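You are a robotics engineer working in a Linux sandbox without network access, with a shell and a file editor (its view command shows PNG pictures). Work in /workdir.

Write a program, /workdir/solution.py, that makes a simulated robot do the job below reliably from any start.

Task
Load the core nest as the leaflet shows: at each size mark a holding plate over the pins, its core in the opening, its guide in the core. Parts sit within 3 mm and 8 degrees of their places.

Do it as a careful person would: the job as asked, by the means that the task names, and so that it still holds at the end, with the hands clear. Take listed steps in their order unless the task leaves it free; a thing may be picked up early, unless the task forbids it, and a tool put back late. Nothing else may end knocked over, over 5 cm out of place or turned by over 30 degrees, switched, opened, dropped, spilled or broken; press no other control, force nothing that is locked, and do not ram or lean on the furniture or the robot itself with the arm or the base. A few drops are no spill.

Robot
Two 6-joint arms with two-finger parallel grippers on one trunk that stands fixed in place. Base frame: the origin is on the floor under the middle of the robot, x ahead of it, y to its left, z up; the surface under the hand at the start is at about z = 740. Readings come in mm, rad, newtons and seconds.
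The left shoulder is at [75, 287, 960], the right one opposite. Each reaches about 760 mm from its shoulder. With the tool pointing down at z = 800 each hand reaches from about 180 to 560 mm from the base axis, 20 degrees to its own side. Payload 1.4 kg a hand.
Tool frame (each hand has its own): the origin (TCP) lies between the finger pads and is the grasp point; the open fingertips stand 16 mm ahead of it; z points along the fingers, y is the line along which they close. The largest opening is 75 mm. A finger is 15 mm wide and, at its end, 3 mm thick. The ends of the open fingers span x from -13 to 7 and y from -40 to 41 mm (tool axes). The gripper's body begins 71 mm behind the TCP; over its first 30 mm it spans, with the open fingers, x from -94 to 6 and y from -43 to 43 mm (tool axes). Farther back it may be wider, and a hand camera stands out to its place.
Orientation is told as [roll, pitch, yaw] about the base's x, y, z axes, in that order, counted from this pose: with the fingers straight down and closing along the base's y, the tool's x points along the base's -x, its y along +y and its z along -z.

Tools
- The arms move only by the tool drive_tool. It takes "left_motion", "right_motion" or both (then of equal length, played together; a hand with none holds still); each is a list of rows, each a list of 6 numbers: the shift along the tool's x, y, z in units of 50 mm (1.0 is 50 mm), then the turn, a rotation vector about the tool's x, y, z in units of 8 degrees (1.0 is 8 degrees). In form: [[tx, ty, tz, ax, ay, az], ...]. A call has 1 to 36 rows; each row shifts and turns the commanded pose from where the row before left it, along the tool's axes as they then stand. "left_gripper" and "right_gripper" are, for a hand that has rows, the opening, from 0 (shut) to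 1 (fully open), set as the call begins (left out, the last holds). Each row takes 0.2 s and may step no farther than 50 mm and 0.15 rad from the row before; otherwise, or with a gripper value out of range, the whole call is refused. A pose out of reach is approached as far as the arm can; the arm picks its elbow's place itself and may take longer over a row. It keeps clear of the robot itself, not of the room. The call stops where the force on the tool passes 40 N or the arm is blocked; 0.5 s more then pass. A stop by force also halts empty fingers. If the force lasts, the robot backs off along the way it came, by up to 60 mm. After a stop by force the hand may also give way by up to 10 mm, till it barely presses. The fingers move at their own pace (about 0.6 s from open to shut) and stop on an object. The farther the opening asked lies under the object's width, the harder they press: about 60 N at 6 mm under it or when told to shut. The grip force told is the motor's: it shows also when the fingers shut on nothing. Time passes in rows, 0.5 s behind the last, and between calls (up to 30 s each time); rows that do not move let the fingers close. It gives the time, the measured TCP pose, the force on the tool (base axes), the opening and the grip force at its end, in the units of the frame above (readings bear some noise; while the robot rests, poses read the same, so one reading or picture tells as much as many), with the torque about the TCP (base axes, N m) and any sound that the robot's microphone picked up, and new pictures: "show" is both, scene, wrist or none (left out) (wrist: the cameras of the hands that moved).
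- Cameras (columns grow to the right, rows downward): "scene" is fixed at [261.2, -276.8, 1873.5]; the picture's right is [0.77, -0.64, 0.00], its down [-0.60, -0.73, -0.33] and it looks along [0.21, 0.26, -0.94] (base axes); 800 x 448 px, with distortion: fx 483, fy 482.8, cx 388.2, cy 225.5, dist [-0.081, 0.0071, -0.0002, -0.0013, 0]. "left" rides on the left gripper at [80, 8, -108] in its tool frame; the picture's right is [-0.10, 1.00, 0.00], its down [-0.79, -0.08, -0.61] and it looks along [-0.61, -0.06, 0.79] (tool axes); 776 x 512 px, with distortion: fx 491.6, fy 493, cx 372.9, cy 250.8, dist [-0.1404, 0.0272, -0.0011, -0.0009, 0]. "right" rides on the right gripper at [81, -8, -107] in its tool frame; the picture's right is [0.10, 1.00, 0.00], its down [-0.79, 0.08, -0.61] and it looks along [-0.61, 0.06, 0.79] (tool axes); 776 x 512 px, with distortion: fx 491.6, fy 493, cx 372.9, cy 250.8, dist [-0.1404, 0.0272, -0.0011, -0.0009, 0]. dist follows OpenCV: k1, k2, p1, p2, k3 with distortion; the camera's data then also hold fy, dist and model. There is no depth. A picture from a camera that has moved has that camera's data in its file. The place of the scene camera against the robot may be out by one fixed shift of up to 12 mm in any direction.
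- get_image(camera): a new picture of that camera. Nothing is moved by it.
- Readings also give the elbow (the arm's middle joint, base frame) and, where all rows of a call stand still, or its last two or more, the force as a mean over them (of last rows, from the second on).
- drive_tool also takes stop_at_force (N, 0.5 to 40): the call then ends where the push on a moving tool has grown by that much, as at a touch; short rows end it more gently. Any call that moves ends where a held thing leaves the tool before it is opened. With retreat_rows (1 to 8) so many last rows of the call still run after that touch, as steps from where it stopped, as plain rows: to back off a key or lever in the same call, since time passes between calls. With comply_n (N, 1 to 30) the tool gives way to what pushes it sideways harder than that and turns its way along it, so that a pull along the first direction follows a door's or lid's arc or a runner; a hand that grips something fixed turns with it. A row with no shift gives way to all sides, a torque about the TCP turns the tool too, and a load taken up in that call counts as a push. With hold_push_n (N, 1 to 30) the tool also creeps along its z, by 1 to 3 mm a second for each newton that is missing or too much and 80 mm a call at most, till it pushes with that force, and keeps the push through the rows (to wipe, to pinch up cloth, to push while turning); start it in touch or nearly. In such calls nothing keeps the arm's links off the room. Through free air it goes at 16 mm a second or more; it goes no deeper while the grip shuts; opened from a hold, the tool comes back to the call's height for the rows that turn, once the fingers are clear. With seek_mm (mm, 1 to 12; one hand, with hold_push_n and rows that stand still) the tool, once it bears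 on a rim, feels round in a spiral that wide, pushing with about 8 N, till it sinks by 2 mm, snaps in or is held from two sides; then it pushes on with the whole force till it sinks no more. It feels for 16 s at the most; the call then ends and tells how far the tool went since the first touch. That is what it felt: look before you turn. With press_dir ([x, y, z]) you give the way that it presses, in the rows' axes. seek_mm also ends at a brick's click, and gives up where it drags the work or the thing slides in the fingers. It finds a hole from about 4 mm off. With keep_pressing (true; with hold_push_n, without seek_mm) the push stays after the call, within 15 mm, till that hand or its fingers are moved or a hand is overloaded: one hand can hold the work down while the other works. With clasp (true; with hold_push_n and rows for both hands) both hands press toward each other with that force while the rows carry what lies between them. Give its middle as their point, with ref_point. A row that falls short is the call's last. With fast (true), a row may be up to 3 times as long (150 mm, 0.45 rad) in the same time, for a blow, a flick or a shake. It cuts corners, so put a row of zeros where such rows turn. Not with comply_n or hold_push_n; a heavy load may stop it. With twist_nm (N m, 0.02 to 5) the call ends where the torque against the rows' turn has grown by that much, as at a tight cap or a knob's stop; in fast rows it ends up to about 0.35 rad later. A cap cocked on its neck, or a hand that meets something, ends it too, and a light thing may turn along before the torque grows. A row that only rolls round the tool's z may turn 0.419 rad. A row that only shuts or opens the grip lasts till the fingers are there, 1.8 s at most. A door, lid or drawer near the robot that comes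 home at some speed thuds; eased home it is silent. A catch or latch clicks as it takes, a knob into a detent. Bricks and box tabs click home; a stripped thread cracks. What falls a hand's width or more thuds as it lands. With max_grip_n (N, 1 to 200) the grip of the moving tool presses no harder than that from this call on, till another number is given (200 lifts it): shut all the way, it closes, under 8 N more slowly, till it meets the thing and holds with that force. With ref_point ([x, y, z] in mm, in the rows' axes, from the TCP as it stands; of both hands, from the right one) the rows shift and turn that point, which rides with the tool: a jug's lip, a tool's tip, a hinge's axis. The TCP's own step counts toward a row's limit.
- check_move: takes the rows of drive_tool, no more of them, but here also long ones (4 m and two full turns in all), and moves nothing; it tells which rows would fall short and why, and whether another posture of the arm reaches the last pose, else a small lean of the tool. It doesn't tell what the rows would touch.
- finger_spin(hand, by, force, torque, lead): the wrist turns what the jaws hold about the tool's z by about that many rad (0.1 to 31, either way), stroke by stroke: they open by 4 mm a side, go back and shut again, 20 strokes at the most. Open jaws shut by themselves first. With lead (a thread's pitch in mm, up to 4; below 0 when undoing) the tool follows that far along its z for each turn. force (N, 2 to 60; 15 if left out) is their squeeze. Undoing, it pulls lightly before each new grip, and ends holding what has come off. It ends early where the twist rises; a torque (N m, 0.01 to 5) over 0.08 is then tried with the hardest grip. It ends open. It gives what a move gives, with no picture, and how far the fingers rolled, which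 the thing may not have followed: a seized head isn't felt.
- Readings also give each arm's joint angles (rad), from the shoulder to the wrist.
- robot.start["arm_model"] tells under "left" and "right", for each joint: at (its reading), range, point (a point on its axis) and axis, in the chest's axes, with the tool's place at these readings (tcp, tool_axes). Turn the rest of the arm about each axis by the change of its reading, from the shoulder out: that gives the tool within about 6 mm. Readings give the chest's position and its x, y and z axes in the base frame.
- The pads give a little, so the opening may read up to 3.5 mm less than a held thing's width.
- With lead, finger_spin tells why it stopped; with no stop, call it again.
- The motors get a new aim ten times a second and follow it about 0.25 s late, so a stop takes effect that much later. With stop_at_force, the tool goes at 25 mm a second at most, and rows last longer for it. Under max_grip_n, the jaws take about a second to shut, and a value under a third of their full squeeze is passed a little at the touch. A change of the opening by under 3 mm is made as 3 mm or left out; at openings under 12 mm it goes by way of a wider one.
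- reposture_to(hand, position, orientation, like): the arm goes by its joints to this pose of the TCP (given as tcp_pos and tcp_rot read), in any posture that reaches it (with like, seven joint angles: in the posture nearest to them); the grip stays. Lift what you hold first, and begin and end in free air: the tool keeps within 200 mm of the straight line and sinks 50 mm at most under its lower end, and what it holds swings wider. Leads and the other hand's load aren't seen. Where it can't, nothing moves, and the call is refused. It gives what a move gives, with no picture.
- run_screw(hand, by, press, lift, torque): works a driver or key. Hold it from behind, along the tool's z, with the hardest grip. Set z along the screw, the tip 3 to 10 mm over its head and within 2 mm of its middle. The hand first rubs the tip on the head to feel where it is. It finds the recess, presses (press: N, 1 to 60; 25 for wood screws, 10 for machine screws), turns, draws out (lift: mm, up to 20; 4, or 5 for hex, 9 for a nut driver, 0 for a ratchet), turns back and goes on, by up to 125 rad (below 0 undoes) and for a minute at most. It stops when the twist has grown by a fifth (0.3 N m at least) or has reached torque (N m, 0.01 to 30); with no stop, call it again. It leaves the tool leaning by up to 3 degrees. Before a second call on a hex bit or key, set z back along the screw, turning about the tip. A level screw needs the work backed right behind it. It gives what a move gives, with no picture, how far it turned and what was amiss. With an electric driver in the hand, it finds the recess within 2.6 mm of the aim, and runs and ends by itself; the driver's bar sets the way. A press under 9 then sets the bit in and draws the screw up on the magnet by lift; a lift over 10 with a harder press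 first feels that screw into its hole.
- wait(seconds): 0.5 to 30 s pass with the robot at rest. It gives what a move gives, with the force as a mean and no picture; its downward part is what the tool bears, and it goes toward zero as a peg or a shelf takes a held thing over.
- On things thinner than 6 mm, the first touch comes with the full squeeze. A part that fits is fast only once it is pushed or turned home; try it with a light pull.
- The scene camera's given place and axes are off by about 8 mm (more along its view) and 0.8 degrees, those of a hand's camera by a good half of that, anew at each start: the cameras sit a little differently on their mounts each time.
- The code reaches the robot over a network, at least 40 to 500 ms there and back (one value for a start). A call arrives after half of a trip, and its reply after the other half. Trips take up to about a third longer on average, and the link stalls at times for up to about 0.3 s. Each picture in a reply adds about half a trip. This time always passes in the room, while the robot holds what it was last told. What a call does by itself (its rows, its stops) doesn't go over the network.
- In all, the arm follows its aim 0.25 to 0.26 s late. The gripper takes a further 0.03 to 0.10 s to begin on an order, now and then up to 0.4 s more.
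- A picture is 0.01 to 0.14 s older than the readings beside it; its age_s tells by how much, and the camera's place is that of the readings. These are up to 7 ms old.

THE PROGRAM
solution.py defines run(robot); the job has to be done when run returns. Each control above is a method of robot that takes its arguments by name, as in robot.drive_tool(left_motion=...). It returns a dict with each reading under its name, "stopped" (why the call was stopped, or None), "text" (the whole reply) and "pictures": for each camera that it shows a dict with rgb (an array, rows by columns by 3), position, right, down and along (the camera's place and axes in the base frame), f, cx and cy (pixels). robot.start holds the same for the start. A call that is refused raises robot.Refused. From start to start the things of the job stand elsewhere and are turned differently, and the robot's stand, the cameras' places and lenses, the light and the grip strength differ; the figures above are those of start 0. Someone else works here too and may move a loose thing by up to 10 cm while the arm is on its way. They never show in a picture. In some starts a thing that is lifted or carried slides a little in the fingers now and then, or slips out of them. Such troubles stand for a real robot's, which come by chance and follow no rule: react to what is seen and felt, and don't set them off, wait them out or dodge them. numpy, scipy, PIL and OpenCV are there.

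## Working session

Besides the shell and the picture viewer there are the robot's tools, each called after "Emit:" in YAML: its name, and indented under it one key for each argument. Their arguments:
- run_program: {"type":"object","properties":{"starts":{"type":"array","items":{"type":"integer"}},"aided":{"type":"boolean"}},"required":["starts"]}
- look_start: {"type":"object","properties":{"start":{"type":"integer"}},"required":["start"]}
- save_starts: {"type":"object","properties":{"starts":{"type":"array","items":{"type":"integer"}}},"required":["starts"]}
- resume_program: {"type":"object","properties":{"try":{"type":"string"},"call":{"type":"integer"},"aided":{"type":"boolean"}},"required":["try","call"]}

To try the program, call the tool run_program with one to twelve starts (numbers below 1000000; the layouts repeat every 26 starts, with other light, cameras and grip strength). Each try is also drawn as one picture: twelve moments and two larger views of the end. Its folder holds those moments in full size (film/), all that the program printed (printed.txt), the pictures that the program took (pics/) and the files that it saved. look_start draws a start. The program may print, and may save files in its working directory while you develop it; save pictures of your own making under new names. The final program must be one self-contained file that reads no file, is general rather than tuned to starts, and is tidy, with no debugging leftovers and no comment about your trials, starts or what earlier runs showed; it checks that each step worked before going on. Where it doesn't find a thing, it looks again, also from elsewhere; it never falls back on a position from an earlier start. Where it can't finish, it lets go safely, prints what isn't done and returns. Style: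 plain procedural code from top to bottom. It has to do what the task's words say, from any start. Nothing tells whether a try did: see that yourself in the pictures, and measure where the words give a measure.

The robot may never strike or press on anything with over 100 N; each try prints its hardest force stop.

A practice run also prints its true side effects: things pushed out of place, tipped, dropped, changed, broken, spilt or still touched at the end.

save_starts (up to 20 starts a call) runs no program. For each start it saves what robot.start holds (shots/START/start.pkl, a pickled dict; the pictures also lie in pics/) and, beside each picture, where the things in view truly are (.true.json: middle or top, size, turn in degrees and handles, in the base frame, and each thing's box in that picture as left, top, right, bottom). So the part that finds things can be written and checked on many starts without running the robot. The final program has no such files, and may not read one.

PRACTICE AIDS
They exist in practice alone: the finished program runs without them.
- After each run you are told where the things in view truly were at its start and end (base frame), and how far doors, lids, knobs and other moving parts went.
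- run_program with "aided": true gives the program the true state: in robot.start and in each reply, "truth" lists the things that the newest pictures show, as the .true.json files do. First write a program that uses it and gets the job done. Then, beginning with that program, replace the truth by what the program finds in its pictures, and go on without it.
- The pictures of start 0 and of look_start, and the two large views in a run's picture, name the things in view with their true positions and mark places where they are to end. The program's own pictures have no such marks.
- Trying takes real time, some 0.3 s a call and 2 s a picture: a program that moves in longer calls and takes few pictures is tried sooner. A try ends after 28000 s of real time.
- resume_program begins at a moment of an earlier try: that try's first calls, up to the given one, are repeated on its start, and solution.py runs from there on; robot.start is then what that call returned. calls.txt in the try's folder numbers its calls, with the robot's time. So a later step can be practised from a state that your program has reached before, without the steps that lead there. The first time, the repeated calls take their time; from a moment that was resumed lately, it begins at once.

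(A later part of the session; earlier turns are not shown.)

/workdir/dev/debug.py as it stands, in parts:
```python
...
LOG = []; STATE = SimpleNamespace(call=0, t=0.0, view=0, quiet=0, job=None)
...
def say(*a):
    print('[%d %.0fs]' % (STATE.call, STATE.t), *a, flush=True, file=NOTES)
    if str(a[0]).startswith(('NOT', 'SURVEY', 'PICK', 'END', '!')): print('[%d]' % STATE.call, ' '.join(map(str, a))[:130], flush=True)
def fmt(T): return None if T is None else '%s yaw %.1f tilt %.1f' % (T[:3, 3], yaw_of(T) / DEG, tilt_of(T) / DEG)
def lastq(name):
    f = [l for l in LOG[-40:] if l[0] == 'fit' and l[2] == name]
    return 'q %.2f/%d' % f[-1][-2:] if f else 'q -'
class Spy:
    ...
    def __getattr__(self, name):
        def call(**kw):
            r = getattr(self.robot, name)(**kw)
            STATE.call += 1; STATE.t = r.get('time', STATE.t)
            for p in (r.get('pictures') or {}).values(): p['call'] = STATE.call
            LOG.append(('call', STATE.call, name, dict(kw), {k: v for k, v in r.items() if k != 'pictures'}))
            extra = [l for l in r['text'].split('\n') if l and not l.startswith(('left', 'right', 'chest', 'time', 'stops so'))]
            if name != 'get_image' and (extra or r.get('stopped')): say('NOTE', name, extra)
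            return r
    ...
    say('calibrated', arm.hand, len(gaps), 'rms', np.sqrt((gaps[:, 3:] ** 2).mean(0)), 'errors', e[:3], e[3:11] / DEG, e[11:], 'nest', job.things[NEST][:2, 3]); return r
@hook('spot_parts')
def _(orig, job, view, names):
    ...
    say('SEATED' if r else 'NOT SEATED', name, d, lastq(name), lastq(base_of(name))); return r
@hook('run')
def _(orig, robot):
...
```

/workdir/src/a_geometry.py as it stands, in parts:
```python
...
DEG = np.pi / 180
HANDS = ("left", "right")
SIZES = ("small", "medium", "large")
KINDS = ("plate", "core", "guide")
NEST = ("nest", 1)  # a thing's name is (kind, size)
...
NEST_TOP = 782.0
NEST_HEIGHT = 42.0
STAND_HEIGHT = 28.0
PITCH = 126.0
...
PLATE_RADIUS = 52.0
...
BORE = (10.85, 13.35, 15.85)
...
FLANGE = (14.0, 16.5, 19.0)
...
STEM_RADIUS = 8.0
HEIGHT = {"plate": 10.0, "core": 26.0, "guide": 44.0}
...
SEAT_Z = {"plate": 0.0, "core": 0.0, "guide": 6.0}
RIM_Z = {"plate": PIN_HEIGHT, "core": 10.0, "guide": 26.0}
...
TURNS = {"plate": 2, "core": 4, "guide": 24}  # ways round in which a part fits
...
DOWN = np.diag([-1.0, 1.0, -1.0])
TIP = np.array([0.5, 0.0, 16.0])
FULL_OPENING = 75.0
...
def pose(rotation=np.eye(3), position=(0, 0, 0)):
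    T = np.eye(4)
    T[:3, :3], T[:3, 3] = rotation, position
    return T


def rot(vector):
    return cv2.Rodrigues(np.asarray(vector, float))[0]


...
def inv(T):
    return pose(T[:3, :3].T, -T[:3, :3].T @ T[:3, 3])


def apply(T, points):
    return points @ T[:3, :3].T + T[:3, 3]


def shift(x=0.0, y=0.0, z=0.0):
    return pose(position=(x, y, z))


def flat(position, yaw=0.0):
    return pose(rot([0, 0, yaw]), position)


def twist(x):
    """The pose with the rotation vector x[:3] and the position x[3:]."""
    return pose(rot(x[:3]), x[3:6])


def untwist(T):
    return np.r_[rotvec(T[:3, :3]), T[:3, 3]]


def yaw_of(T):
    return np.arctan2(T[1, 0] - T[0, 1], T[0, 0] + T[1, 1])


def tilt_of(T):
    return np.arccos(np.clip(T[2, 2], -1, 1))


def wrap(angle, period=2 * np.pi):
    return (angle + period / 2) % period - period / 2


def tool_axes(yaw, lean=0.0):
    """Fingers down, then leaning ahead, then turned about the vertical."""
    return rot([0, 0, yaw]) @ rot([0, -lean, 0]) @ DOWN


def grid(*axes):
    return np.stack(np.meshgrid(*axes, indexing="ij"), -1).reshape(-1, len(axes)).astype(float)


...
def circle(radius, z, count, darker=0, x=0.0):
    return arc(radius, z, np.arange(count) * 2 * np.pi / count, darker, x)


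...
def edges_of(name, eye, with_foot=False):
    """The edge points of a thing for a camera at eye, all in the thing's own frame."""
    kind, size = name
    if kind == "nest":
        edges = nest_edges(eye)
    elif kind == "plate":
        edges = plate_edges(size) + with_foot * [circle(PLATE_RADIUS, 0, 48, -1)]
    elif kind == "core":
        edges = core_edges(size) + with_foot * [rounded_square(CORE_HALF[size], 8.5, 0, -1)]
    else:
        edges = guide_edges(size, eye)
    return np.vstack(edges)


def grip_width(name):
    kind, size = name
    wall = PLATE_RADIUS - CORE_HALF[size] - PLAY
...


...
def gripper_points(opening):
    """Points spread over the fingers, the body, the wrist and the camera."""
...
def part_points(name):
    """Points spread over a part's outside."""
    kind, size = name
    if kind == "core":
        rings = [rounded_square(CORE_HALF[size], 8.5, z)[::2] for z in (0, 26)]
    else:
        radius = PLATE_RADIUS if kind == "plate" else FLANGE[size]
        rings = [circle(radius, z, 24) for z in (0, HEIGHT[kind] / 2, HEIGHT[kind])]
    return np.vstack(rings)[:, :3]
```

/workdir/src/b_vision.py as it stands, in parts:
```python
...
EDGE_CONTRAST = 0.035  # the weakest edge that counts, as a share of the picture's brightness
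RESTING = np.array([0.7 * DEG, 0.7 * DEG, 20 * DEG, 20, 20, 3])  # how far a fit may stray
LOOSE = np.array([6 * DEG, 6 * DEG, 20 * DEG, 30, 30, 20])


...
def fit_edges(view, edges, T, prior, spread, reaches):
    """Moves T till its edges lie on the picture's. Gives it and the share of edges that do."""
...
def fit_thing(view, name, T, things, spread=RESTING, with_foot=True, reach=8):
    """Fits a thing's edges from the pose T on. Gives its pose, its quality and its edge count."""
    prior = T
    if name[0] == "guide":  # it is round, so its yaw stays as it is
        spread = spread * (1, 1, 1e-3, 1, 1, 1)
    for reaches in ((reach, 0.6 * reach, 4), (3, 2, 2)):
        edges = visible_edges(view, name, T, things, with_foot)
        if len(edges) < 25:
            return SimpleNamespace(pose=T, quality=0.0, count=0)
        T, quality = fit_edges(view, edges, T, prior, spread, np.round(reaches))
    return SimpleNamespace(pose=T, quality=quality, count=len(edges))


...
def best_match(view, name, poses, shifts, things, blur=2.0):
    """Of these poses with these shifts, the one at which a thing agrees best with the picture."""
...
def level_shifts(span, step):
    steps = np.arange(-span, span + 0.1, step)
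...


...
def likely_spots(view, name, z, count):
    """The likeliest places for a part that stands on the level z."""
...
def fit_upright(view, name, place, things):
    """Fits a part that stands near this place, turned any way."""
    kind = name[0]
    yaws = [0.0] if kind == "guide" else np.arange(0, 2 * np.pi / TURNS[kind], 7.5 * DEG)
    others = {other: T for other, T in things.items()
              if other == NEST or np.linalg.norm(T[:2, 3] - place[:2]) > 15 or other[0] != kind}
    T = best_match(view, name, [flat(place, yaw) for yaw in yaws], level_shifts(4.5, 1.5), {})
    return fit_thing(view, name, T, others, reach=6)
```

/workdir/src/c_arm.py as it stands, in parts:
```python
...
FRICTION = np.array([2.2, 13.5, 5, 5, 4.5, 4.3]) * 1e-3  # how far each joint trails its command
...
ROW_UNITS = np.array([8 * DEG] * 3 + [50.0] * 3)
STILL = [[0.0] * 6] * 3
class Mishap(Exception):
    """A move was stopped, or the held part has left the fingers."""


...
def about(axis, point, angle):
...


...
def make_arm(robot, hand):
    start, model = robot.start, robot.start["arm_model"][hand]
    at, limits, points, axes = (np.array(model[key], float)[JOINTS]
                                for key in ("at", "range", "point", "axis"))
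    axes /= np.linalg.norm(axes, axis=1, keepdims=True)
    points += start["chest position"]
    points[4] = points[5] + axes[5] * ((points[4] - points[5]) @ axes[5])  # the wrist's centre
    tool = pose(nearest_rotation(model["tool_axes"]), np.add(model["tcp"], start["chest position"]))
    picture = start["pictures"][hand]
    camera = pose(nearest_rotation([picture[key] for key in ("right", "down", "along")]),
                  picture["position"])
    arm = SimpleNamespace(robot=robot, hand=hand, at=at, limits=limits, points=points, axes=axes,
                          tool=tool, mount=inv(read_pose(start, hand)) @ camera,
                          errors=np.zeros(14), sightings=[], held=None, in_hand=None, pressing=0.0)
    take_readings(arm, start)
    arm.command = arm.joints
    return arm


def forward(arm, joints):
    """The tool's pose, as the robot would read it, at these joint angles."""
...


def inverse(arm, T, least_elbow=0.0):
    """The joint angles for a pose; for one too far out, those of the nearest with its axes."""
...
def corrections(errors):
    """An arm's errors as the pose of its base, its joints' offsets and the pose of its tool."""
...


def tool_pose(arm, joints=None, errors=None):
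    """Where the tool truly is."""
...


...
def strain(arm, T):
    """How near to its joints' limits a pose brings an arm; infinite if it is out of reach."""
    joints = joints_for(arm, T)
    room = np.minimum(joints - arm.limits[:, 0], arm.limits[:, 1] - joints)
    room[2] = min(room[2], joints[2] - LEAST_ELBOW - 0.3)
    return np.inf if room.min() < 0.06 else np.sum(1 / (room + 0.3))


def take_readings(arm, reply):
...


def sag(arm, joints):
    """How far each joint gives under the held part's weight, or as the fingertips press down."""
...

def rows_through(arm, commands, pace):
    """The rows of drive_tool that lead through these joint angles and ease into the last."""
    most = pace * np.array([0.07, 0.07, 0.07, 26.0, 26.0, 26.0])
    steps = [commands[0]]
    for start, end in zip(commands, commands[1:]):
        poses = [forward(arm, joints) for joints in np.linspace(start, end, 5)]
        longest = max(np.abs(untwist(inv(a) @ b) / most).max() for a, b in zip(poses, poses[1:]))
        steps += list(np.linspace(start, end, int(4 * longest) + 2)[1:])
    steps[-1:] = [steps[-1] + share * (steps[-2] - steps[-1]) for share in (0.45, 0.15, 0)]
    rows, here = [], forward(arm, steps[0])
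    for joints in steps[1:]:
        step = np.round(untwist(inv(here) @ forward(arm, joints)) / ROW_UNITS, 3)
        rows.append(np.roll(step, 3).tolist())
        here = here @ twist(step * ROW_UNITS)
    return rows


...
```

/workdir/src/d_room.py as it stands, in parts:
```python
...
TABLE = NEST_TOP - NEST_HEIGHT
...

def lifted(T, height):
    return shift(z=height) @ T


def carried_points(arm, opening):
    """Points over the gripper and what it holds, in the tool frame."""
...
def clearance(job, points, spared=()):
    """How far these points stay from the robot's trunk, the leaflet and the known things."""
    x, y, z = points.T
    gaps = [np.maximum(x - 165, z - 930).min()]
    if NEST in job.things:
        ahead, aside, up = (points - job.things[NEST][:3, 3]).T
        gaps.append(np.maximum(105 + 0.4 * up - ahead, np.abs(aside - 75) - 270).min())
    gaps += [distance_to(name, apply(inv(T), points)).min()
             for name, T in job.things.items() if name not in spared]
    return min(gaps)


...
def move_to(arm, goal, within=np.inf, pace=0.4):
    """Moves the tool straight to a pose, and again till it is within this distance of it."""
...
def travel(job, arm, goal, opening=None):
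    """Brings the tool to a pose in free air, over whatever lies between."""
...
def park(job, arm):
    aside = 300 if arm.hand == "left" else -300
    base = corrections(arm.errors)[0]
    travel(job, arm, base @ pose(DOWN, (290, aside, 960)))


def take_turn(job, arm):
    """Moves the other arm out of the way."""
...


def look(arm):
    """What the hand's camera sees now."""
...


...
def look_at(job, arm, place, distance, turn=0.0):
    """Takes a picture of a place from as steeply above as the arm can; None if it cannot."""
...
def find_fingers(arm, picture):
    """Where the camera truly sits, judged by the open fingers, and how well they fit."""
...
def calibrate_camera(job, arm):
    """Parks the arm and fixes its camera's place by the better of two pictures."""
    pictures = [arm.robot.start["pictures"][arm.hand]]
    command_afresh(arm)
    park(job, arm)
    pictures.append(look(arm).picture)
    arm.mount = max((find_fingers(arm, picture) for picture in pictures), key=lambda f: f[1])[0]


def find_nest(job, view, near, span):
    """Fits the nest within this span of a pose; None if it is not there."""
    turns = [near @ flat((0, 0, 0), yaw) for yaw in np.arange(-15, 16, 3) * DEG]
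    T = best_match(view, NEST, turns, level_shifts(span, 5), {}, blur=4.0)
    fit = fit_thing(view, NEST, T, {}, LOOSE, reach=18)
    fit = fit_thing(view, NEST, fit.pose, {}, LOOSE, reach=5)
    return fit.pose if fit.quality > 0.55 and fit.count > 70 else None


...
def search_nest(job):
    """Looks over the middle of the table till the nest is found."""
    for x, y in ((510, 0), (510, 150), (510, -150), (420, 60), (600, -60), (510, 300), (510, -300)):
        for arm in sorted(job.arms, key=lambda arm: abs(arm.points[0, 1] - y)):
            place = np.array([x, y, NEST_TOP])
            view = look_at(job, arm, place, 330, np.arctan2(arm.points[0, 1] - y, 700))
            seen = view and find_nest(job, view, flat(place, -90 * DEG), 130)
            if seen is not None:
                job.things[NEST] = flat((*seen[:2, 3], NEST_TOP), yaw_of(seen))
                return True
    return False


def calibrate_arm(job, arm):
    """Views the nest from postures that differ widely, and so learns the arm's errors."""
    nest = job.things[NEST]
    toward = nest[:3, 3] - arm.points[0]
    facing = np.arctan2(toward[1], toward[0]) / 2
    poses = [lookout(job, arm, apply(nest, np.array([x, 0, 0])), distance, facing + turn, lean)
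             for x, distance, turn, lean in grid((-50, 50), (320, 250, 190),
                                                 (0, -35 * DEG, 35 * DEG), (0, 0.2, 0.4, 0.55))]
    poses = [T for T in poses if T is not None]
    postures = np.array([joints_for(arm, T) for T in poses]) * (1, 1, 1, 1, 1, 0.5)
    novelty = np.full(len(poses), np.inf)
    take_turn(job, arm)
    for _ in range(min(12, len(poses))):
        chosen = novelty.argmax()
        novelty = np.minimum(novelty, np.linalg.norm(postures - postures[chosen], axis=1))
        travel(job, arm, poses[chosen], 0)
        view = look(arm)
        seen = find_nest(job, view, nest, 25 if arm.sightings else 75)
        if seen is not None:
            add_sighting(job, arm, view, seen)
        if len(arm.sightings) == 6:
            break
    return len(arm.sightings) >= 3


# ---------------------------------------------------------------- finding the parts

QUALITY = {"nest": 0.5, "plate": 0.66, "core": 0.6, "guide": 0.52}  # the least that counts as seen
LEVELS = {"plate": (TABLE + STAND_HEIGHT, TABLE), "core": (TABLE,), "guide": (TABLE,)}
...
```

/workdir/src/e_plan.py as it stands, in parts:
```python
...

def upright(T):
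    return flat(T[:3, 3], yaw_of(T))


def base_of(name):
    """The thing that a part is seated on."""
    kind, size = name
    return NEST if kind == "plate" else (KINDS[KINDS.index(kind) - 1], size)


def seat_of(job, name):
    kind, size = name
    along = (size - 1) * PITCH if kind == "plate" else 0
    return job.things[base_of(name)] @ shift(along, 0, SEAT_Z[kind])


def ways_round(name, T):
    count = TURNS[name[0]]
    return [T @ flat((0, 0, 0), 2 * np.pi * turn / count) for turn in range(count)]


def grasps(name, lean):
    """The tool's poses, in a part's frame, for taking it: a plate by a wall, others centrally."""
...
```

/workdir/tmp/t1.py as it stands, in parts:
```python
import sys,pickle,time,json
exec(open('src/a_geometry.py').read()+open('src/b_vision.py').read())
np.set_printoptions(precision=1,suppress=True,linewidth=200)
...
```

View /workdir/runs/015_start10/film.png

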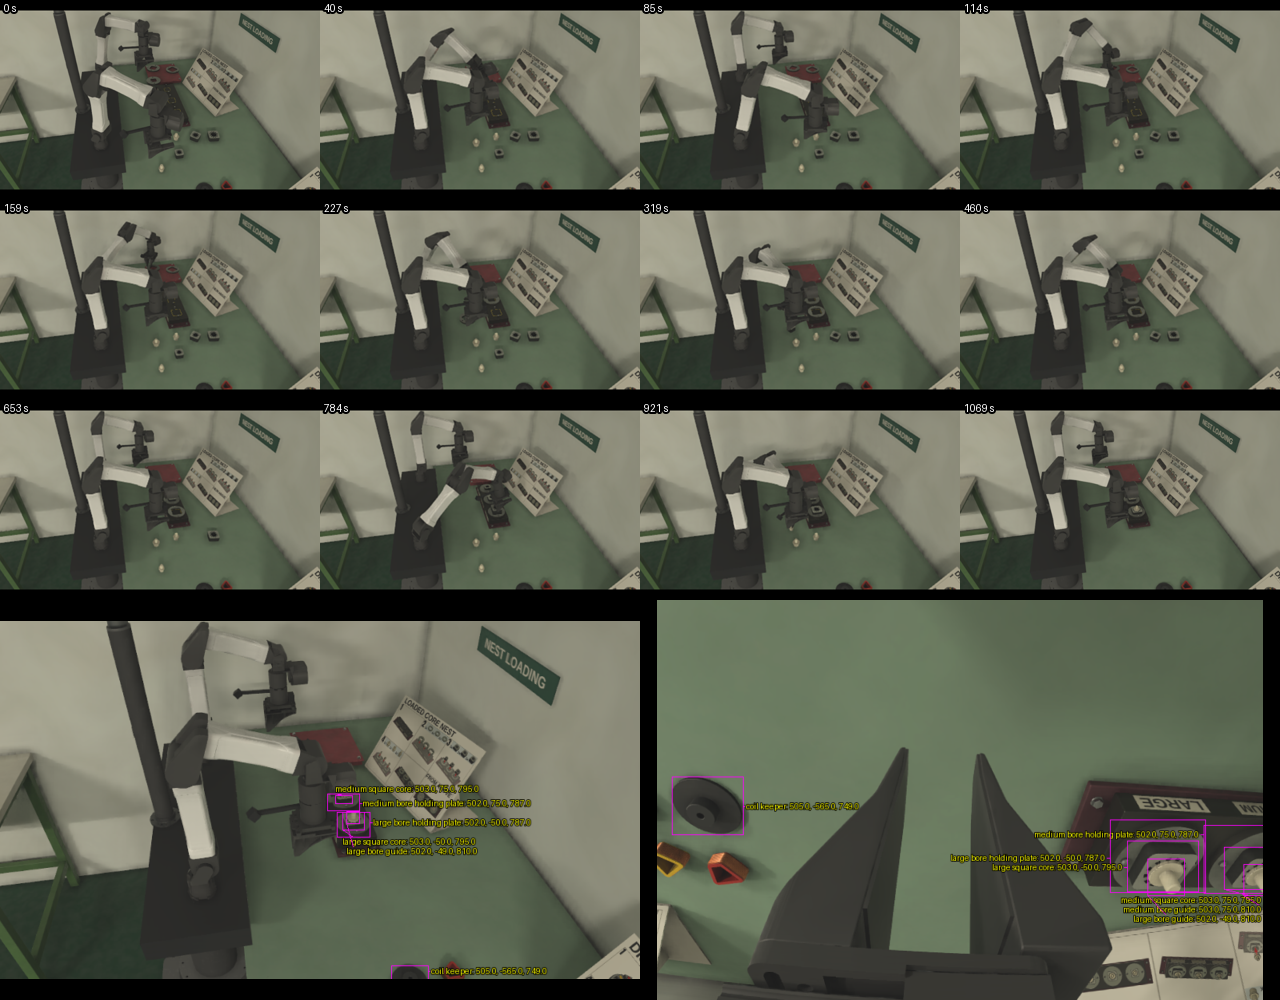

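```bash
cd /workdir && mkdir -p old/src_015 && cp src/*.py dev/debug.py old/src_015/ && python3 - <<'EOF'
import re
def sub(path, old, new):
    s=open(path).read(); assert s.count(old)==1,(path,old,s.count(old)); open(path,'w').write(s.replace(old,new))
A='src/a_geometry.py'; B='src/b_vision.py'; C='src/c_arm.py'; D='src/d_room.py'
sub(A,'''def wrap(angle''','''def upright(T):
    return flat(T[:3, 3], yaw_of(T))


def is_level(T):
    return tilt_of(T) < 4 * DEG


def settled(T):
    """A measured pose, set level if it nearly is."""
    return upright(T) if is_level(T) else T


def turned(T, angle):
    return T @ flat((0, 0, 0), angle)


def lifted(T, height):
    return shift(z=height) @ T


def wrap(angle''')
sub(A,'''    else:
        radius = PLATE_RADIUS if kind == "plate" else FLANGE[size]
        rings = [circle(radius, z, 24) for z in (0, HEIGHT[kind] / 2, HEIGHT[kind])]
''','''    elif kind == "plate":
        rings = [circle(PLATE_RADIUS, z, 24) for z in (0, 10)]
    else:
        rings = [circle(radius, z, 16) for radius, z in (
            (BORE[size] - 2, 0), (BORE[size], 2), (FLANGE[size], 22), (STEM_RADIUS, 44))]
''')
sub(B,'''LOOSE = np''','''QUALITY = {"nest": 0.5, "plate": 0.56, "core": 0.6, "guide": 0.52}  # the least that counts as seen
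LOOSE = np''')
s=open(B).read()
s=s.replace('''RESTING = np.array([0.7 * DEG, 0.7 * DEG, 20 * DEG, 20, 20, 3])  # how far a fit may stray
QUALITY = {"nest": 0.5, "plate": 0.56, "core": 0.6, "guide": 0.52}  # the least that counts as seen
''','''QUALITY = {"nest": 0.5, "plate": 0.56, "core": 0.6, "guide": 0.52}  # the least that counts as seen
RESTING = np.array([0.7 * DEG, 0.7 * DEG, 20 * DEG, 20, 20, 3])  # how far a fit may stray
''')
open(B,'w').write(s)
sub(B,'''    """Fits a thing's edges from the pose T on. Gives its pose, its quality and its edge count."""
    prior = T
''','''    """Fits a thing from the pose T on. Its support is the edges found less those missed."""
    prior, quality = T, 0.0
''')
sub(B,'''        if len(edges) < 25:
            return SimpleNamespace(pose=T, quality=0.0, count=0)
        T, quality = fit_edges(view, edges, T, prior, spread, np.round(reaches))
    return SimpleNamespace(pose=T, quality=quality, count=len(edges))
''','''        if len(edges) >= 25:
            T, quality = fit_edges(view, edges, T, prior, spread, np.round(reaches))
    seen = quality >= QUALITY[name[0]] and len(edges) >= (25 if name == NEST else 45)
    return SimpleNamespace(pose=T, quality=quality, count=len(edges), seen=seen,
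                           support=(2 * quality - 1) * len(edges))


def fit_loose(view, name, T, things, spread, reach=8):
    """Fits a loose part. Only its pin holes tell a plate from one turned by a quarter."""
    fits = [fit_thing(view, name, T, things, spread, reach=reach)]
    if name[0] == "plate" and fits[0].seen:
        fits.append(fit_thing(view, name, turned(fits[0].pose, 90 * DEG), things, spread, reach=4))
    return max(fits, key=lambda fit: fit.support)
''')
sub(B,'''    return fit_thing(view, name, T, others, reach=6)''','''    return fit_loose(view, name, T, others, RESTING, 6)''')

# arms
sub(C,'''    """A move was stopped, or the held part has left the fingers."""''','''    """A move was stopped or fell short, or the held part has left the fingers."""''')
sub(C,'''errors=np.zeros(14), sightings=[], held=None, in_hand=None, pressing=0.0)''','''errors=np.zeros(14), sightings=[], held=None, in_hand=None,
                          pressing=0.0, upset=False, keep_off=np.full(2, np.inf))''')
sub(C,'''    return np.inf if room.min() < 0.06 else np.sum(1 / (room + 0.3))''','''    if room.min() < 0.06 or np.linalg.norm(T[:2, 3] - arm.keep_off) < 240:
        return np.inf
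    return np.sum(1 / (room + 0.3))''')
s=open(C).read()
i=s.index('    rows, here = [], forward(arm, steps[0])'); 
s=s[:i]+'''    return rows_along(forward(arm, steps[0]), [forward(arm, joints) for joints in steps[1:]])


def is_holding(arm, name):
    return -4 < arm.opening - grip_width(name) < 2


def expect(arm, all_well):
    if not all_well:
        arm.upset = True
        raise Mishap


def play(arm, rows, opening=None):
    """Sends rows to an arm, and checks that they ran and that it still has what it held."""
    orders = {}
    if opening is not None:
        orders[arm.hand + "_gripper"] = float(np.clip(opening / FULL_OPENING, 0, 1))
    for first in range(0, len(rows), 36):
        orders[arm.hand + "_motion"] = rows[first:first + 36]
        take_readings(arm, arm.robot.drive_tool(**orders))
        if arm.reply["stopped"]:
            arm.command = arm.joints
        expect(arm, not arm.reply["stopped"] and (not arm.held or is_holding(arm, arm.held)))


def drive(arm, path, opening=None, pace=1.0):
    """Moves an arm through these joint angles, leading each joint by its friction and its load."""
    commands, here = [arm.command], arm.joints
    lead = np.clip(arm.command - sag(arm, here) - here, -FRICTION - 0.015, FRICTION + 0.015)
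    for joints in np.clip(path, arm.limits[:, 0] + 0.05, arm.limits[:, 1] - 0.05):
        heading = np.sign(joints - here) * (np.abs(joints - here) > 1e-3)
        known = heading * lead if len(path) == 1 else 0  # a short step keeps the lag that it finds
        lead = np.where(heading, heading * np.maximum(known, FRICTION), lead)
        if np.abs(here + lead + sag(arm, here) - commands[-1]).max() > 1e-3:
            commands.append(here + lead + sag(arm, here))
        commands.append(joints + lead + sag(arm, joints))
        here = joints
    arm.command = commands[-1]
    play(arm, rows_through(arm, commands, pace), opening)
    expect(arm, np.linalg.norm((forward(arm, here) - forward(arm, arm.joints))[:3, 3]) < 28)


def nudge(arm, change, count=1):
    """Applies a small change of pose to the command, with no lead, so many times over."""
    here, step = forward(arm, arm.command), inv(tool_pose(arm)) @ change @ tool_pose(arm)
    poses = [here @ np.linalg.matrix_power(step, k + 1) for k in range(count)]
    arm.command = inverse(arm, poses[-1])
    play(arm, rows_along(here, poses))


def relax(arm):
    """Takes all the push out of an arm."""
    rows, arm.command = rows_through(arm, [arm.command, arm.joints], 0.5), arm.joints
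    play(arm, rows)


def set_fingers(arm, opening):
    play(arm, STILL, opening)


def command_afresh(arm):
    """Tells the arm outright where to be, so that the rows that follow start from a known pose."""
    command = arm.joints + sag(arm, arm.joints)
    T = forward(arm, command)
    turn = Rotation.from_matrix(T[:3, :3] @ DOWN).as_euler("xyz")
    try:
        reply = arm.robot.reposture_to(hand=arm.hand, position=T[:3, 3].tolist(),
                                       orientation=turn.tolist(),
                                       like=arm.reply[arm.hand + "_joint angles"])
    except arm.robot.Refused:
        return
    take_readings(arm, reply)
    arm.command = command
'''
s=s.replace('''def rows_through(arm''','''def rows_along(here, poses):
    """The rows of drive_tool that lead the commanded pose from here through these poses."""
    rows = []
    for T in poses:
        step = np.round(untwist(inv(here) @ T) / ROW_UNITS, 3)
        rows.append(np.roll(step, 3).tolist())
        here = here @ twist(step * ROW_UNITS)
    return rows


def rows_through(arm''').replace('"""The rows of drive_tool that lead through these joint angles and','"""The rows that lead through these joint angles and')
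open(C,'w').write(s)

# room
sub(D,'''def lifted(T, height):
    return shift(z=height) @ T


''','')
sub(D,'''the robot's trunk, the leaflet and the known things."""''','''the trunk, the leaflet, the wall and the known things."""''')
sub(D,'''np.abs(aside - 75) - 270).min())
''','''np.abs(aside - 75) - 270).min())
        gaps.append(570 - aside.max())
''')
sub(D,'''    aside = 300 if arm.hand == "left" else -300
    base = corrections(arm.errors)[0]
    travel(job, arm, base @ pose(DOWN, (290, aside, 960)))
''','''    """Puts a hand high up at its own side, and has the other hand keep off that place."""
    middle, aside = (job.things[NEST][1, 3], 450) if NEST in job.things else (0, 380)
    place = np.array([270, middle + np.sign(arm.points[0, 1]) * aside, 960])
    job.arms[arm.hand == "left"].keep_off = place[:2]
    travel(job, arm, pose(DOWN, place))
''')
sub(D,'''    turns = [near @ flat((0, 0, 0), yaw) for yaw in np.arange(-15, 16, 3) * DEG]''','''    turns = [turned(near, yaw) for yaw in np.arange(-15, 16, 3) * DEG]''')
sub(D,'''    arm.mount = max((find_fingers(arm, picture) for picture in pictures), key=lambda f: f[1])[0]
''','''    arm.mount = max((find_fingers(arm, picture) for picture in pictures), key=lambda f: f[1])[0]
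    return True
''')
sub(D,'''                job.things[NEST] = flat((*seen[:2, 3], NEST_TOP), yaw_of(seen))
                return True
''','''                job.things[NEST] = flat((*seen[:2, 3], NEST_TOP), yaw_of(seen))
                for each in job.arms:
                    park(job, each)
                job.working = None
                return True
''')
sub(D,'''        if len(arm.sightings) == 6:''','''        if len(arm.sightings) >= 6:''')
s=open(D).read(); s=s[:s.index('\n\n# ---------------------------------------------------------------- finding the parts')]
open(D,'w').write(s)
EOF
git --version >/dev/null 2>&1; mv src/e_plan.py src/f_plan.py; mv src/f_skills.py src/g_skills.py; mv src/g_job.py src/h_job.py
cat > src/e_find.py <<'EOF'


# ---------------------------------------------------------------- finding the parts

LEVELS = {"plate": (TABLE + STAND_HEIGHT, TABLE), "core": (TABLE,), "guide": (TABLE,)}
IN_HAND = np.array([3 * DEG, 3 * DEG, 4 * DEG, 3, 3, 3])  # how far a held part may have shifted

# Places to look at, from the nest: first where the parts are laid out, then all around.
LEFT_PLACES = ((0, 380), (0, 260), (0, 480), (100, 380), (-130, 330), (-130, 120))
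RIGHT_PLACES = ((-130, -300), (40, -320), (-110, -470), (60, -470), (-170, -90), (190, -360),
                (-220, -400), (-60, -220), (0, -580))


def base_of(name):
    """The thing that a part is seated on."""
    kind, size = name
    return NEST if kind == "plate" else (KINDS[KINDS.index(kind) - 1], size)


def seat_of(job, name):
    kind, size = name
    along = (size - 1) * PITCH if kind == "plate" else 0
    return job.things[base_of(name)] @ shift(along, 0, SEAT_Z[kind])


def seat_on(job, name, base, part):
    """A part's seat when its base is at this pose, the way round that is nearest to the part."""
    seat = base @ inv(job.things[base_of(name)]) @ seat_of(job, name)
    turn = yaw_of(inv(seat) @ part)
    if name[0] != "guide":
        turn -= wrap(turn, 2 * np.pi / TURNS[name[0]])
    return turned(seat, turn)


def lose(job, name):
    job.last_places[name] = job.things.pop(name)[:3, 3]
    job.seated.discard(name)


def match_near(view, name, T, span, things):
    return best_match(view, name, [settled(T)], level_shifts(span, min(2, span / 4)), things)


def refit(view, name, T, span, things):
    """Looks for a level thing within this span of a pose. Gives its pose, or None."""
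    fit = fit_thing(view, name, match_near(view, name, T, span, things), things)
    return fit.pose if fit.seen else None


def see(job, view, name, span):
    """Looks for a loose part near its known place. Notes where it is, or that it is not there."""
    T = match_near(view, name, job.things[name], span, job.things)
    fit = fit_loose(view, name, T, job.things, RESTING if is_level(T) else LOOSE)
    if fit.seen:
        job.things[name] = fit.pose
    else:
        lose(job, name)
    return fit.seen


def see_held(job, arm, view, things):
    """Measures how the held part sits in the fingers, also after it has slid in them."""
    name, T = arm.held, view.tool @ arm.in_hand
    fit = fit_thing(view, name, T, things, IN_HAND)
    if fit.quality < 0.66:
        swung = [about(view.tool[:3, 1], view.tool[:3, 3], angle) @ T
                 for angle in np.arange(-30, 31, 5) * DEG]
        slid = grid(np.arange(-14, 15, 1.5), [0], np.arange(-14, 15, 1.5)) @ view.tool[:3, :3].T
        other = fit_thing(view, name, best_match(view, name, swung, slid, {}), things, IN_HAND)
        if other.quality > fit.quality + 0.1:
            fit = other
    if fit.seen:
        arm.in_hand = inv(view.tool) @ fit.pose
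    job.things[name] = view.tool @ arm.in_hand


def see_seated(job, view, name):
    """Whether a picture shows a part down on its seat. If so, it is noted as seated."""
    base, seat = job.things[base_of(name)], seat_of(job, name)
    seen = refit(view, base_of(name), base, 8, {**job.things, name: seat})
    slack = 5.0 if seen is None or name[0] == "plate" else 2.5
    base = base if seen is None else seen
    there = seat_on(job, name, base, seat)
    T = refit(view, name, there, slack, {**job.things, base_of(name): base})
    if T is None or np.abs((inv(there) @ T)[:3, 3]).max() > slack or not is_level(T):
        return False
    job.things[name] = seat
    job.seated.add(name)
    return True


def spot_standing(job, view, name):
    """Looks all over a picture for a part that stands on the table or on the stand."""
    kind = name[0]
    for place in [place for z in LEVELS[kind] for place in likely_spots(view, name, z, 4)]:
        if any(np.linalg.norm(T[:2, 3] - place[:2]) < 20 for T in job.things.values()):
            continue
        fit = fit_upright(view, name, place, job.things)
        if fit.seen and fit.quality > QUALITY[kind] + 0.1 * (kind == "plate") and all(
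                fit_upright(view, (kind, size), place, job.things).quality < fit.quality - 0.08
                for size in range(3) if size != name[1]):
            job.things[name] = fit.pose
            return True
    return False


def spot_fallen(job, view, name, place):
    return False


def spot(job, view, name, place):
    """Looks for a part in a picture of a place. One that was lost may lie anywhere, anyhow."""
    if name not in job.last_places:
        return spot_standing(job, view, name)
    return (base_of(name) in job.seated and see_seated(job, view, name)
            or spot_standing(job, view, name) or spot_fallen(job, view, name, place))


def survey(job, names):
    """Looks from place to place till these parts are all found. Tells whether they are."""
    around = LEFT_PLACES + RIGHT_PLACES if names[0][0] == "plate" else RIGHT_PLACES + LEFT_PLACES
    looks = [(job.last_places[name][:2], distance, turn * DEG)
             for name in names if name in job.last_places
             for distance, turn in ((290, 0), (330, 60), (330, -60))]
    looks += [(place, 330, 0) for place in job.things[NEST][:2, 3] + around]
    for (x, y), distance, turn in looks:
        missing = [name for name in names if name not in job.things]
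        place = np.array([x, y, TABLE])
        view = missing and look_at(job, job.arms[int(y < 0)], place, distance, turn)
        for name in missing if view else ():
            spot(job, view, name, place)
    return all(name in job.things for name in names)
EOF
cat > src/f_plan.py <<'EOF'


# ---------------------------------------------------------------- planning a transfer

TIP_LEVEL = {"plate": 1.5, "core": 15.5, "guide": 26.5}  # the fingertips over a part's underside
EASY_LEAN = 21 * DEG  # beyond it the camera sees a seat too flatly
DRAG_LENGTH = 80.0


def leans(least, most):
    return sorted(np.arange(least, most + 1e-6, 4 * DEG), key=abs)


def ways_round(name, T):
    count = TURNS[name[0]]
    return [turned(T, 2 * np.pi * turn / count) for turn in range(count)]


def grasps(name, lean):
    """The tool's poses, in a part's frame, for taking it: a plate by a wall, others centrally."""
    height = TIP_LEVEL[name[0]] + 7 * np.cos(lean) + 6.5 * abs(np.sin(lean))
    ways = [(0, 0)]
    if name[0] == "plate":
        middle = PLATE_RADIUS - grip_width(name) / 2
        ways = grid((90 * DEG, 0), (middle, -middle))
    return [flat((0, 0, height), yaw) @ pose(tool_axes(0, lean), (0, aside, 0)) @ shift(z=-9)
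            for yaw, aside in ways]


def has_room(job, name, T, grasp):
    """Whether the open gripper is clear of all else as it takes a part that lies at T."""
    points = gripper_points(grip_width(name) + 12)
    margins = 0.1 * (TIP[2] - points[:, 2])
    points = apply(T @ grasp, points)
    points[:, 2] -= margins
    floor = apply(T, part_points(name))[:, 2].min()
    return points[:, 2].min() > floor + 0.5 and clearance(job, points, [name]) > 1.0


def easiest(job, arm, name, places, grasp):
    """Of these (cost, place) pairs and the ways round, the easiest for an arm with this grasp."""
    options = [(cost + strain(arm, T @ grasp), T)
               for cost, place in places for T in ways_round(name, place)]
    for cost, T in sorted(options, key=lambda option: option[0]):
        if np.isinf(cost):
            break
        cost += strain(arm, lifted(T @ grasp, 35))
        if np.isfinite(cost) and has_room(job, name, T, grasp):
            return cost, T
    return np.inf, None


def plan_transfer(job, name, source, places, leans):
    """The first of these leans with which a grasp takes a part from its source to a place."""
    for lean in leans:
        plans = []
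        for arm in job.arms:
            for grasp in grasps(name, lean):
                cost, start = easiest(job, arm, name, [(0, source)], grasp)
                if np.isfinite(cost):
                    more, end = easiest(job, arm, name, places, grasp)
                    plans.append(SimpleNamespace(arm=arm, grasp=grasp, start=start, end=end,
                                                 lean=lean, cost=cost + more, seating=False))
        best = min(plans, key=lambda plan: plan.cost, default=None)
        if best and np.isfinite(best.cost):
            return best
    return None


def free_spots(job, name):
    """Places on the table before the nest where a part can be set down for a new grasp."""
    spots = [job.things[NEST] @ flat((x, y, -NEST_HEIGHT), yaw * 2 * np.pi / TURNS[name[0]])
             for x, y, yaw in grid(range(-200, 201, 50), (-140, -175), (0, 1 / 3, 2 / 3))
             if yaw == 0 or name[0] != "guide"]
    return [spot for spot in spots if clearance(job, apply(spot, part_points(name)), [name]) > 18]


def choose_transfer(job, name, most_lean):
    """A plan that takes a part to its seat, or else to a spot from where that is easy."""
    source, seat = settled(job.things[name]), [(0, seat_of(job, name))]
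    best = plan_transfer(job, name, seat[0][1], seat, leans(0, 52 * DEG))
    if best is None:
        return None
    plan = plan_transfer(job, name, source, seat, leans(0, max(EASY_LEAN, best.lean + 4 * DEG)))
    if plan:
        plan.seating = True
        return plan
    onward = [(plan_transfer(job, name, spot, seat, leans(0, best.lean + 4 * DEG)), spot)
              for spot in free_spots(job, name)]
    spots = [(plan.cost / 2 + 5 * plan.lean, spot) for plan, spot in onward if plan]
    return plan_transfer(job, name, source, spots,
                         leans(0 if is_level(source) else -48 * DEG, most_lean))


def plan_drag(job, name):
    """A way to draw a far core nearer, with the shut fingertips lying on their side in its bore."""
    source = upright(job.things[name])
    arm = min(job.arms, key=lambda arm: np.linalg.norm(source[:3, 3] - arm.points[0]))
    bearing = np.arctan2(*(source[:3, 3] - arm.points[0])[1::-1])
    tip = source[:3, 3] + (0, 0, HEIGHT["core"] - 6)
    for lean, swerve, roll in grid(range(30, 67, 3), (0, 15, -15, 30, -30), (90, -90)) * DEG:
        axes = tool_axes(bearing + swerve, lean) @ rot([0, 0, roll])
        hook = pose(axes, tip - axes @ TIP)
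        if not np.isfinite(strain(arm, hook) + strain(arm, lifted(hook, 35))):
            continue
        for turn in np.array([0, 15, -15, 30, -30, 45, -45]) * DEG:
            way = rot([0, 0, bearing + turn]) @ (-DRAG_LENGTH, 0, 0)
            points = np.vstack([apply(hook, gripper_points(0)), apply(source, part_points(name))])
            swept = np.vstack([points + share * way for share in np.linspace(0.1, 1.1, 8)])
            if (abs(turn - swerve) < 20 * DEG and clearance(job, swept, [name]) > 8
                    and np.isfinite(strain(arm, shift(*way) @ hook))):
                return SimpleNamespace(arm=arm, hook=inv(source) @ hook, way=way)
    return None
EOF
cat > src/g_skills.py <<'EOF'


# ---------------------------------------------------------------- taking and placing

MOST_PUSH = 12.0  # how far the command may lie below a part that bears on a rim


def draw_off(arm):
    move_to(arm, lifted(tool_pose(arm), 45))
    command_afresh(arm)


def release(job, arm):
    """Opens the fingers a little and draws them off upward."""
    job.things[arm.held], arm.held = tool_pose(arm) @ arm.in_hand, None
    relax(arm)
    set_fingers(arm, arm.opening + 10)
    draw_off(arm)


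def poised(job, name, grasp, gap):
    """A grasp, raised in the plane of the jaws till its fingertips are this far over the part."""
    part = settled(job.things[name])
    T = part @ grasp
    up = np.array([0, 0, 1]) - T[2, 1] * T[:3, 1]
    tips = apply(T, np.array([[6.5, 0, TIP[2]], [-6.0, 0, TIP[2]]]))
    near = apply(part, part_points(name))[:, 2].max() - tips[:, 2].min()
    return shift(*up / up[2] * (min(near, 30) + gap)) @ T


def pick(job, name, plan):
    """Takes a part and lifts it. Tells whether it is in the hand."""
    arm, grasp = plan.arm, plan.grasp
    take_turn(job, arm)
    job.things[name] = plan.start
    travel(job, arm, poised(job, name, grasp, 35), grip_width(name) + 14)
    for span, gap in ((14, 10), (4, 4)):
        if not see(job, look(arm), name, span):
            return False
        if np.linalg.norm(untwist(inv(plan.start) @ job.things[name])[:3]) > 25 * DEG:
            return False
        move_to(arm, poised(job, name, grasp, gap), 3.5)
    move_to(arm, settled(job.things[name]) @ grasp, 2.5)
    arm.in_hand = inv(tool_pose(arm)) @ job.things[name]
    arm.in_hand[1, 3] = inv(grasp)[1, 3]  # the fingers centre it
    set_fingers(arm, 0)
    if not is_holding(arm, name):
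        lose(job, name)
        set_fingers(arm, max(arm.opening, grip_width(name)) + 10)
        draw_off(arm)
        return False
    arm.held = name
    move_to(arm, lifted(tool_pose(arm), 25), 8)
    see_held(job, arm, look(arm), {})
    return True


def drag(job, name, plan):
    """Draws a core over the table toward the robot."""
    arm = plan.arm
    take_turn(job, arm)
    travel(job, arm, lifted(upright(job.things[name]) @ plan.hook, 45), 0)
    if see(job, look(arm), name, 14):
        hook = upright(job.things[name]) @ plan.hook
        move_to(arm, lifted(hook, 14), 3)
        move_to(arm, hook)
        arm.pressing = 6.0
        move_to(arm, shift(*plan.way) @ hook, pace=0.3)
        arm.pressing = 0.0
        relax(arm)
        job.things[name] = shift(*(tool_pose(arm) - hook)[:2, 3]) @ job.things[name]
        lose(job, name)
        draw_off(arm)


def set_down(job, arm, place):
    """Puts the held part on the table."""
    name = arm.held
    travel(job, arm, lifted(place @ inv(arm.in_hand), 20))
    see_held(job, arm, look(arm), {})
    move_to(arm, lifted(place @ inv(arm.in_hand), -6), pace=0.25)
    release(job, arm)
    job.things[name] = upright(job.things[name])
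    see(job, look(arm), name, 10)


def lower_onto(arm, seat, rim):
    """Steps the held part down, steering it till it is past the rim, then presses it home."""
    move_to(arm, lifted(seat @ inv(arm.in_hand), rim + 4), 3)
    aim = (tool_pose(arm) @ arm.in_hand - seat)[2, 3]
    for _ in range(20):
        part = tool_pose(arm) @ arm.in_hand
        x, y, height = (part - seat)[:3, 3]
        if np.hypot(x, y) > 7 or height < rim - 4:
            break
        down = np.clip(aim - height + MOST_PUSH, 0, 2)
        across = np.clip(-0.6 * np.array([x, y]), -1.5, 1.5)
        turn = about(np.array([0, 0, 1]), part[:3, 3], 0.5 * yaw_of(inv(part) @ seat))
        nudge(arm, shift(*across, -down) @ turn)
        aim -= down
    if height >= rim - 4 or np.hypot(x, y) > 4:
        return False
    nudge(arm, shift(z=-2), max(1, int(aim / 2) + 4))
    if (tool_pose(arm) @ arm.in_hand - seat)[2, 3] > 2.5:
        nudge(arm, shift(z=-2), 4)
    return True


def insert(job, arm, end):
    """Steers the held part onto its seat, seeing the two in one picture, and lets go."""
    name, below = arm.held, base_of(arm.held)
    rim = RIM_Z[name[0]] - SEAT_Z[name[0]]
    travel(job, arm, lifted(end @ inv(arm.in_hand), rim + 25))
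    base, sighted = job.things[below], below == NEST
    for _ in range(4):
        for span in (10, 5):
            view = look(arm)
            see_held(job, arm, view, {below: base})
            seen = refit(view, below, base, span, job.things)
            if seen is not None:
                base, sighted = seen, True
            seat = seat_on(job, name, base, job.things[name])
            if span == 10:
                move_to(arm, lifted(seat @ inv(arm.in_hand), rim + 12), 4)
        if not sighted:
            return lose(job, below)
        if lower_onto(arm, seat, rim):
            release(job, arm)
            if not see_seated(job, look(arm), name):
                lose(job, name)
            return
        move_to(arm, lifted(tool_pose(arm), 25))
EOF
cat > src/h_job.py <<'EOF'


# ---------------------------------------------------------------- the job

PARTS = [(kind, size) for kind in KINDS for size in range(3)]
MOST_STEPS = 14  # for one part


def clear_hand(job, arm):
    """Gets a hand empty and clear after a step that went wrong."""
    name, arm.pressing = arm.held, 0.0
    if name and not is_holding(arm, name):
        job.things[name], arm.held = tool_pose(arm) @ arm.in_hand, None
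        lose(job, name)
    if arm.upset:
        arm.upset = False
        command_afresh(arm)
        if not arm.held:
            draw_off(arm)
    if arm.held:
        spots = [(0, spot) for spot in free_spots(job, name)]
        spot = easiest(job, arm, name, spots, inv(arm.in_hand))[1]
        if spot is not None:
            return set_down(job, arm, spot)
        move_to(arm, lifted(tool_pose(arm), -20), pace=0.25)
        release(job, arm)
        lose(job, name)


def attempt(job, step, *arguments):
    """Runs a step with both hands empty, and again after a mishap. Gives its result."""
    for _ in range(3):
        try:
            for arm in job.arms:
                clear_hand(job, arm)
            return step(job, *arguments)
        except Mishap:
            continue
    return False


def advance(job, name):
    """Takes the next step toward seating a part."""
    if name not in job.things:
        if not survey(job, [name]):
            job.steps[name] += MOST_STEPS // 2
        return
    plan = choose_transfer(job, name, 36 * DEG)
    if plan is None and name[0] == "core" and is_level(job.things[name]):
        pull = plan_drag(job, name)
        if pull:
            return drag(job, name, pull)
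    plan = plan or choose_transfer(job, name, 56 * DEG)
    if plan is None:
        lose(job, name)
    elif pick(job, name, plan):
        (insert if plan.seating else set_down)(job, plan.arm, plan.end)


def load(job):
    """Seats the parts in their order, as far as that can be done."""
    while True:
        due = [name for name in PARTS if name not in job.seated and base_of(name) in job.seated
               and job.steps[name] < MOST_STEPS]
        if not due:
            return
        job.steps[due[0]] += 1
        attempt(job, advance, due[0])


def inspect(job, size):
    """Looks at a size mark from above. A part that no longer shows on its seat counts as lost."""
    place = seat_of(job, ("plate", size))[:3, 3]
    view = look_at(job, job.arms[int(place[1] < 0)], place, 240)
    for name in [(kind, size) for kind in KINDS] if view else ():
        if name in job.seated and not (base_of(name) in job.seated and see_seated(job, view, name)):
            lose(job, name)


def run(robot):
    job = SimpleNamespace(arms=[make_arm(robot, hand) for hand in HANDS], working=None, things={},
                          last_places={}, seated={NEST}, steps=dict.fromkeys(PARTS, 0))
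    if (all(attempt(job, calibrate_camera, arm) for arm in job.arms) and attempt(job, search_nest)
            and all(attempt(job, calibrate_arm, arm) for arm in job.arms)):
        attempt(job, survey, PARTS[3:])
        attempt(job, survey, PARTS[:3])
        load(job)
        for size in range(3):
            attempt(job, inspect, size)
        load(job)
    if job.working:
        attempt(job, park, job.working)
    for kind, size in PARTS:
        if (kind, size) not in job.seated:
            print(f"Not done: the {SIZES[size]} {kind} is not seated.")
EOF
python3 - <<'EOF'
s=open('/workdir/dev/debug.py').read()
i=s.index("@hook('spot_parts')"); j=s.index("@hook('run')")
s=s[:i]+'''@hook('spot')
def _(orig, job, view, name, place):
    r = orig(job, view, name, place)
    if r:
        q = [l for l in LOG if l[0] == 'fit' and l[7] is job.things[name]]
        say('spotted', name, fmt(job.things[name]), 'q %.2f/%d' % q[-1][-2:] if q else '')
    return r
@hook('survey')
def _(orig, job, names):
    r = orig(job, names)
    if not r: say('SURVEY MISSED', [n for n in names if n not in job.things])
    return r
@hook('lose')
def _(orig, job, name):
    say('lost', name, fmt(job.things[name])); return orig(job, name)
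@hook('expect')
def _(orig, arm, ok):
    if not ok: say('! mishap', arm.hand, arm.held, arm.opening, arm.reply['stopped'], tool_pose(arm)[:3, 3])
    return orig(arm, ok)
@hook('choose_transfer')
def _(orig, job, name, most):
    t = time.process_time(); p = orig(job, name, most); say('PLAN', name, p and (p.arm.hand, round(p.lean / DEG), p.seating, p.end[:2, 3]), '%.1fs' % (time.process_time() - t)); return p
@hook('plan_drag')
def _(orig, job, name):
    p = orig(job, name); say('DRAG', name, fmt(job.things[name]), p and (p.arm.hand, 'lean %.0f' % (np.arccos(-p.hook[2, 2]) / DEG), p.way)); return p
@hook('see')
def _(orig, job, view, name, span):
    r = orig(job, view, name, span)
    if not r: say('NOT SEEN', name, span, lastq(name))
    elif not is_level(job.things[name]): say('  seen', fmt(job.things[name]), lastq(name))
    return r
@hook('see_held')
def _(orig, job, arm, view, things):
    before = arm.in_hand; orig(job, arm, view, things); d = untwist(arm.in_hand @ inv(before)); d[3:] = arm.in_hand[:3, 3] - before[:3, 3]
    if arm.in_hand is before: say('HELD NOT SEEN', lastq(arm.held))
    elif np.abs(d[3:]).max() > 2.5 or np.abs(d[:3]).max() > 3 * DEG: say('HELD SHIFTED', d[3:], d[:3] / DEG, lastq(arm.held))
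@hook('pick')
def _(orig, job, name, plan):
    r = orig(job, name, plan)
    if r: d = untwist(plan.grasp @ plan.arm.in_hand); say('  picked', plan.arm.opening, d[3:], d[:3] / DEG, lastq(name))
    else: say('PICK FAILED', plan.arm.opening)
    return r
@hook('nudge')
def _(orig, arm, change, count=1):
    orig(arm, change, count); T = tool_pose(arm) @ arm.in_hand
    LOG.append(('nudge', STATE.call, (T - STATE.seat)[:3, 3], untwist(inv(STATE.seat) @ T)[:3] / DEG, count))
@hook('lower_onto')
def _(orig, arm, seat, rim):
    n = len(LOG); STATE.seat = seat; name = arm.held; q = lastq(name), lastq(base_of(name)), 'base', (seat - seat_of(STATE.job, name))[:3, 3]
    r = orig(arm, seat, rim); D = [l for l in LOG[n:] if l[0] == 'nudge']
    say('  lowered' if r else 'NOT LOWERED', len(D), *q, 'end', (tool_pose(arm) @ arm.in_hand - seat)[:3, 3], 'F', arm.reply[arm.hand + '_wrist_force'])
    say('     path', *['%.1f,%.1f,%.0f' % (*l[2][:2], l[2][2] - rim) for l in D])
    return r
@hook('see_seated')
def _(orig, job, view, name):
    r = orig(job, view, name); F = {l[2]: l for l in LOG if l[0] == 'fit' and l[1] == view.id}
    g = inv(F[base_of(name)][7] @ inv(job.things[base_of(name)]) @ seat_of(job, name)) @ F[name][7]; d = '%s tilt %.1f' % (g[:3, 3], tilt_of(g) / DEG)
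    say('SEATED' if r else 'NOT SEATED' if name in job.things else 'not at seat', name, d, lastq(name), lastq(base_of(name))); return r
'''+s[j:]
s=s.replace("if l and not l.startswith(('left', 'right', 'chest', 'time', 'stops so'))","if l and not l.startswith(('left', 'right', 'chest', 'time', 'stops so', 'truth'))")
open('/workdir/dev/debug.py','w').write(s)
EOF
./build.sh; cat tmp/t4.py
```

```text
exec(open('/workdir/dev/lib.py').read())
sys.path.insert(0,'tmp'); from lay import truth
SH={11:-100,15:-100,2:-50,6:-50,7:-50,19:-50,13:50,18:50,10:100,23:100,12:200}
def world(i):
    rb=SimpleNamespace(start=pickle.load(open(f'shots/{i}/start.pkl','rb')))
    job=SimpleNamespace(arms=[make_arm(rb,h) for h in HANDS],things={NEST:flat((503+50*(i in(18,19)),-28+SH.get(i,0),780),-90*DEG)})
    for n,t in truth(i).items():
        w=n.split()
        if w[0] in SIZES: job.things[(w[-1],SIZES.index(w[0]))]=flat((*t['centre'][:2],t['foot_top_z'][0]),t['yaw']*DEG)
    return job
if __name__=='__main__':
  for i in (map(int,sys.argv[1:]) if sys.argv[1:] else range(26)):
    job=world(i); out=[]; t=time.time()
    for k in KINDS:
        for s in range(3):
            n=(k,s); txt=k[0]+str(s)+':'
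            for step in range(7):
                p=choose_transfer(job,n,36*DEG)
                if p is None and k=='core':
                    d=plan_drag(job,n)
                    if d:
                        txt+='D%d/%d>'%(round(np.arccos(-d.hook[2,2])/DEG),round(np.arctan2(*-d.way[1::-1])/DEG)); job.things[n]=shift(*d.way*.85)@job.things[n]; continue
                p=p or choose_transfer(job,n,LEANS[-1])
                if p is None: txt+='NONE'; break
                txt+='%s%d'%(p.arm.hand[0],round(p.lean/DEG)); job.things[n]=p.end
                if p.seating: break
                txt+='>'
            job.things[n]=seat_of(job,n); out.append(txt)
    print(i,' '.join(out),'%.0fs'%(time.time()-t),flush=True)
```

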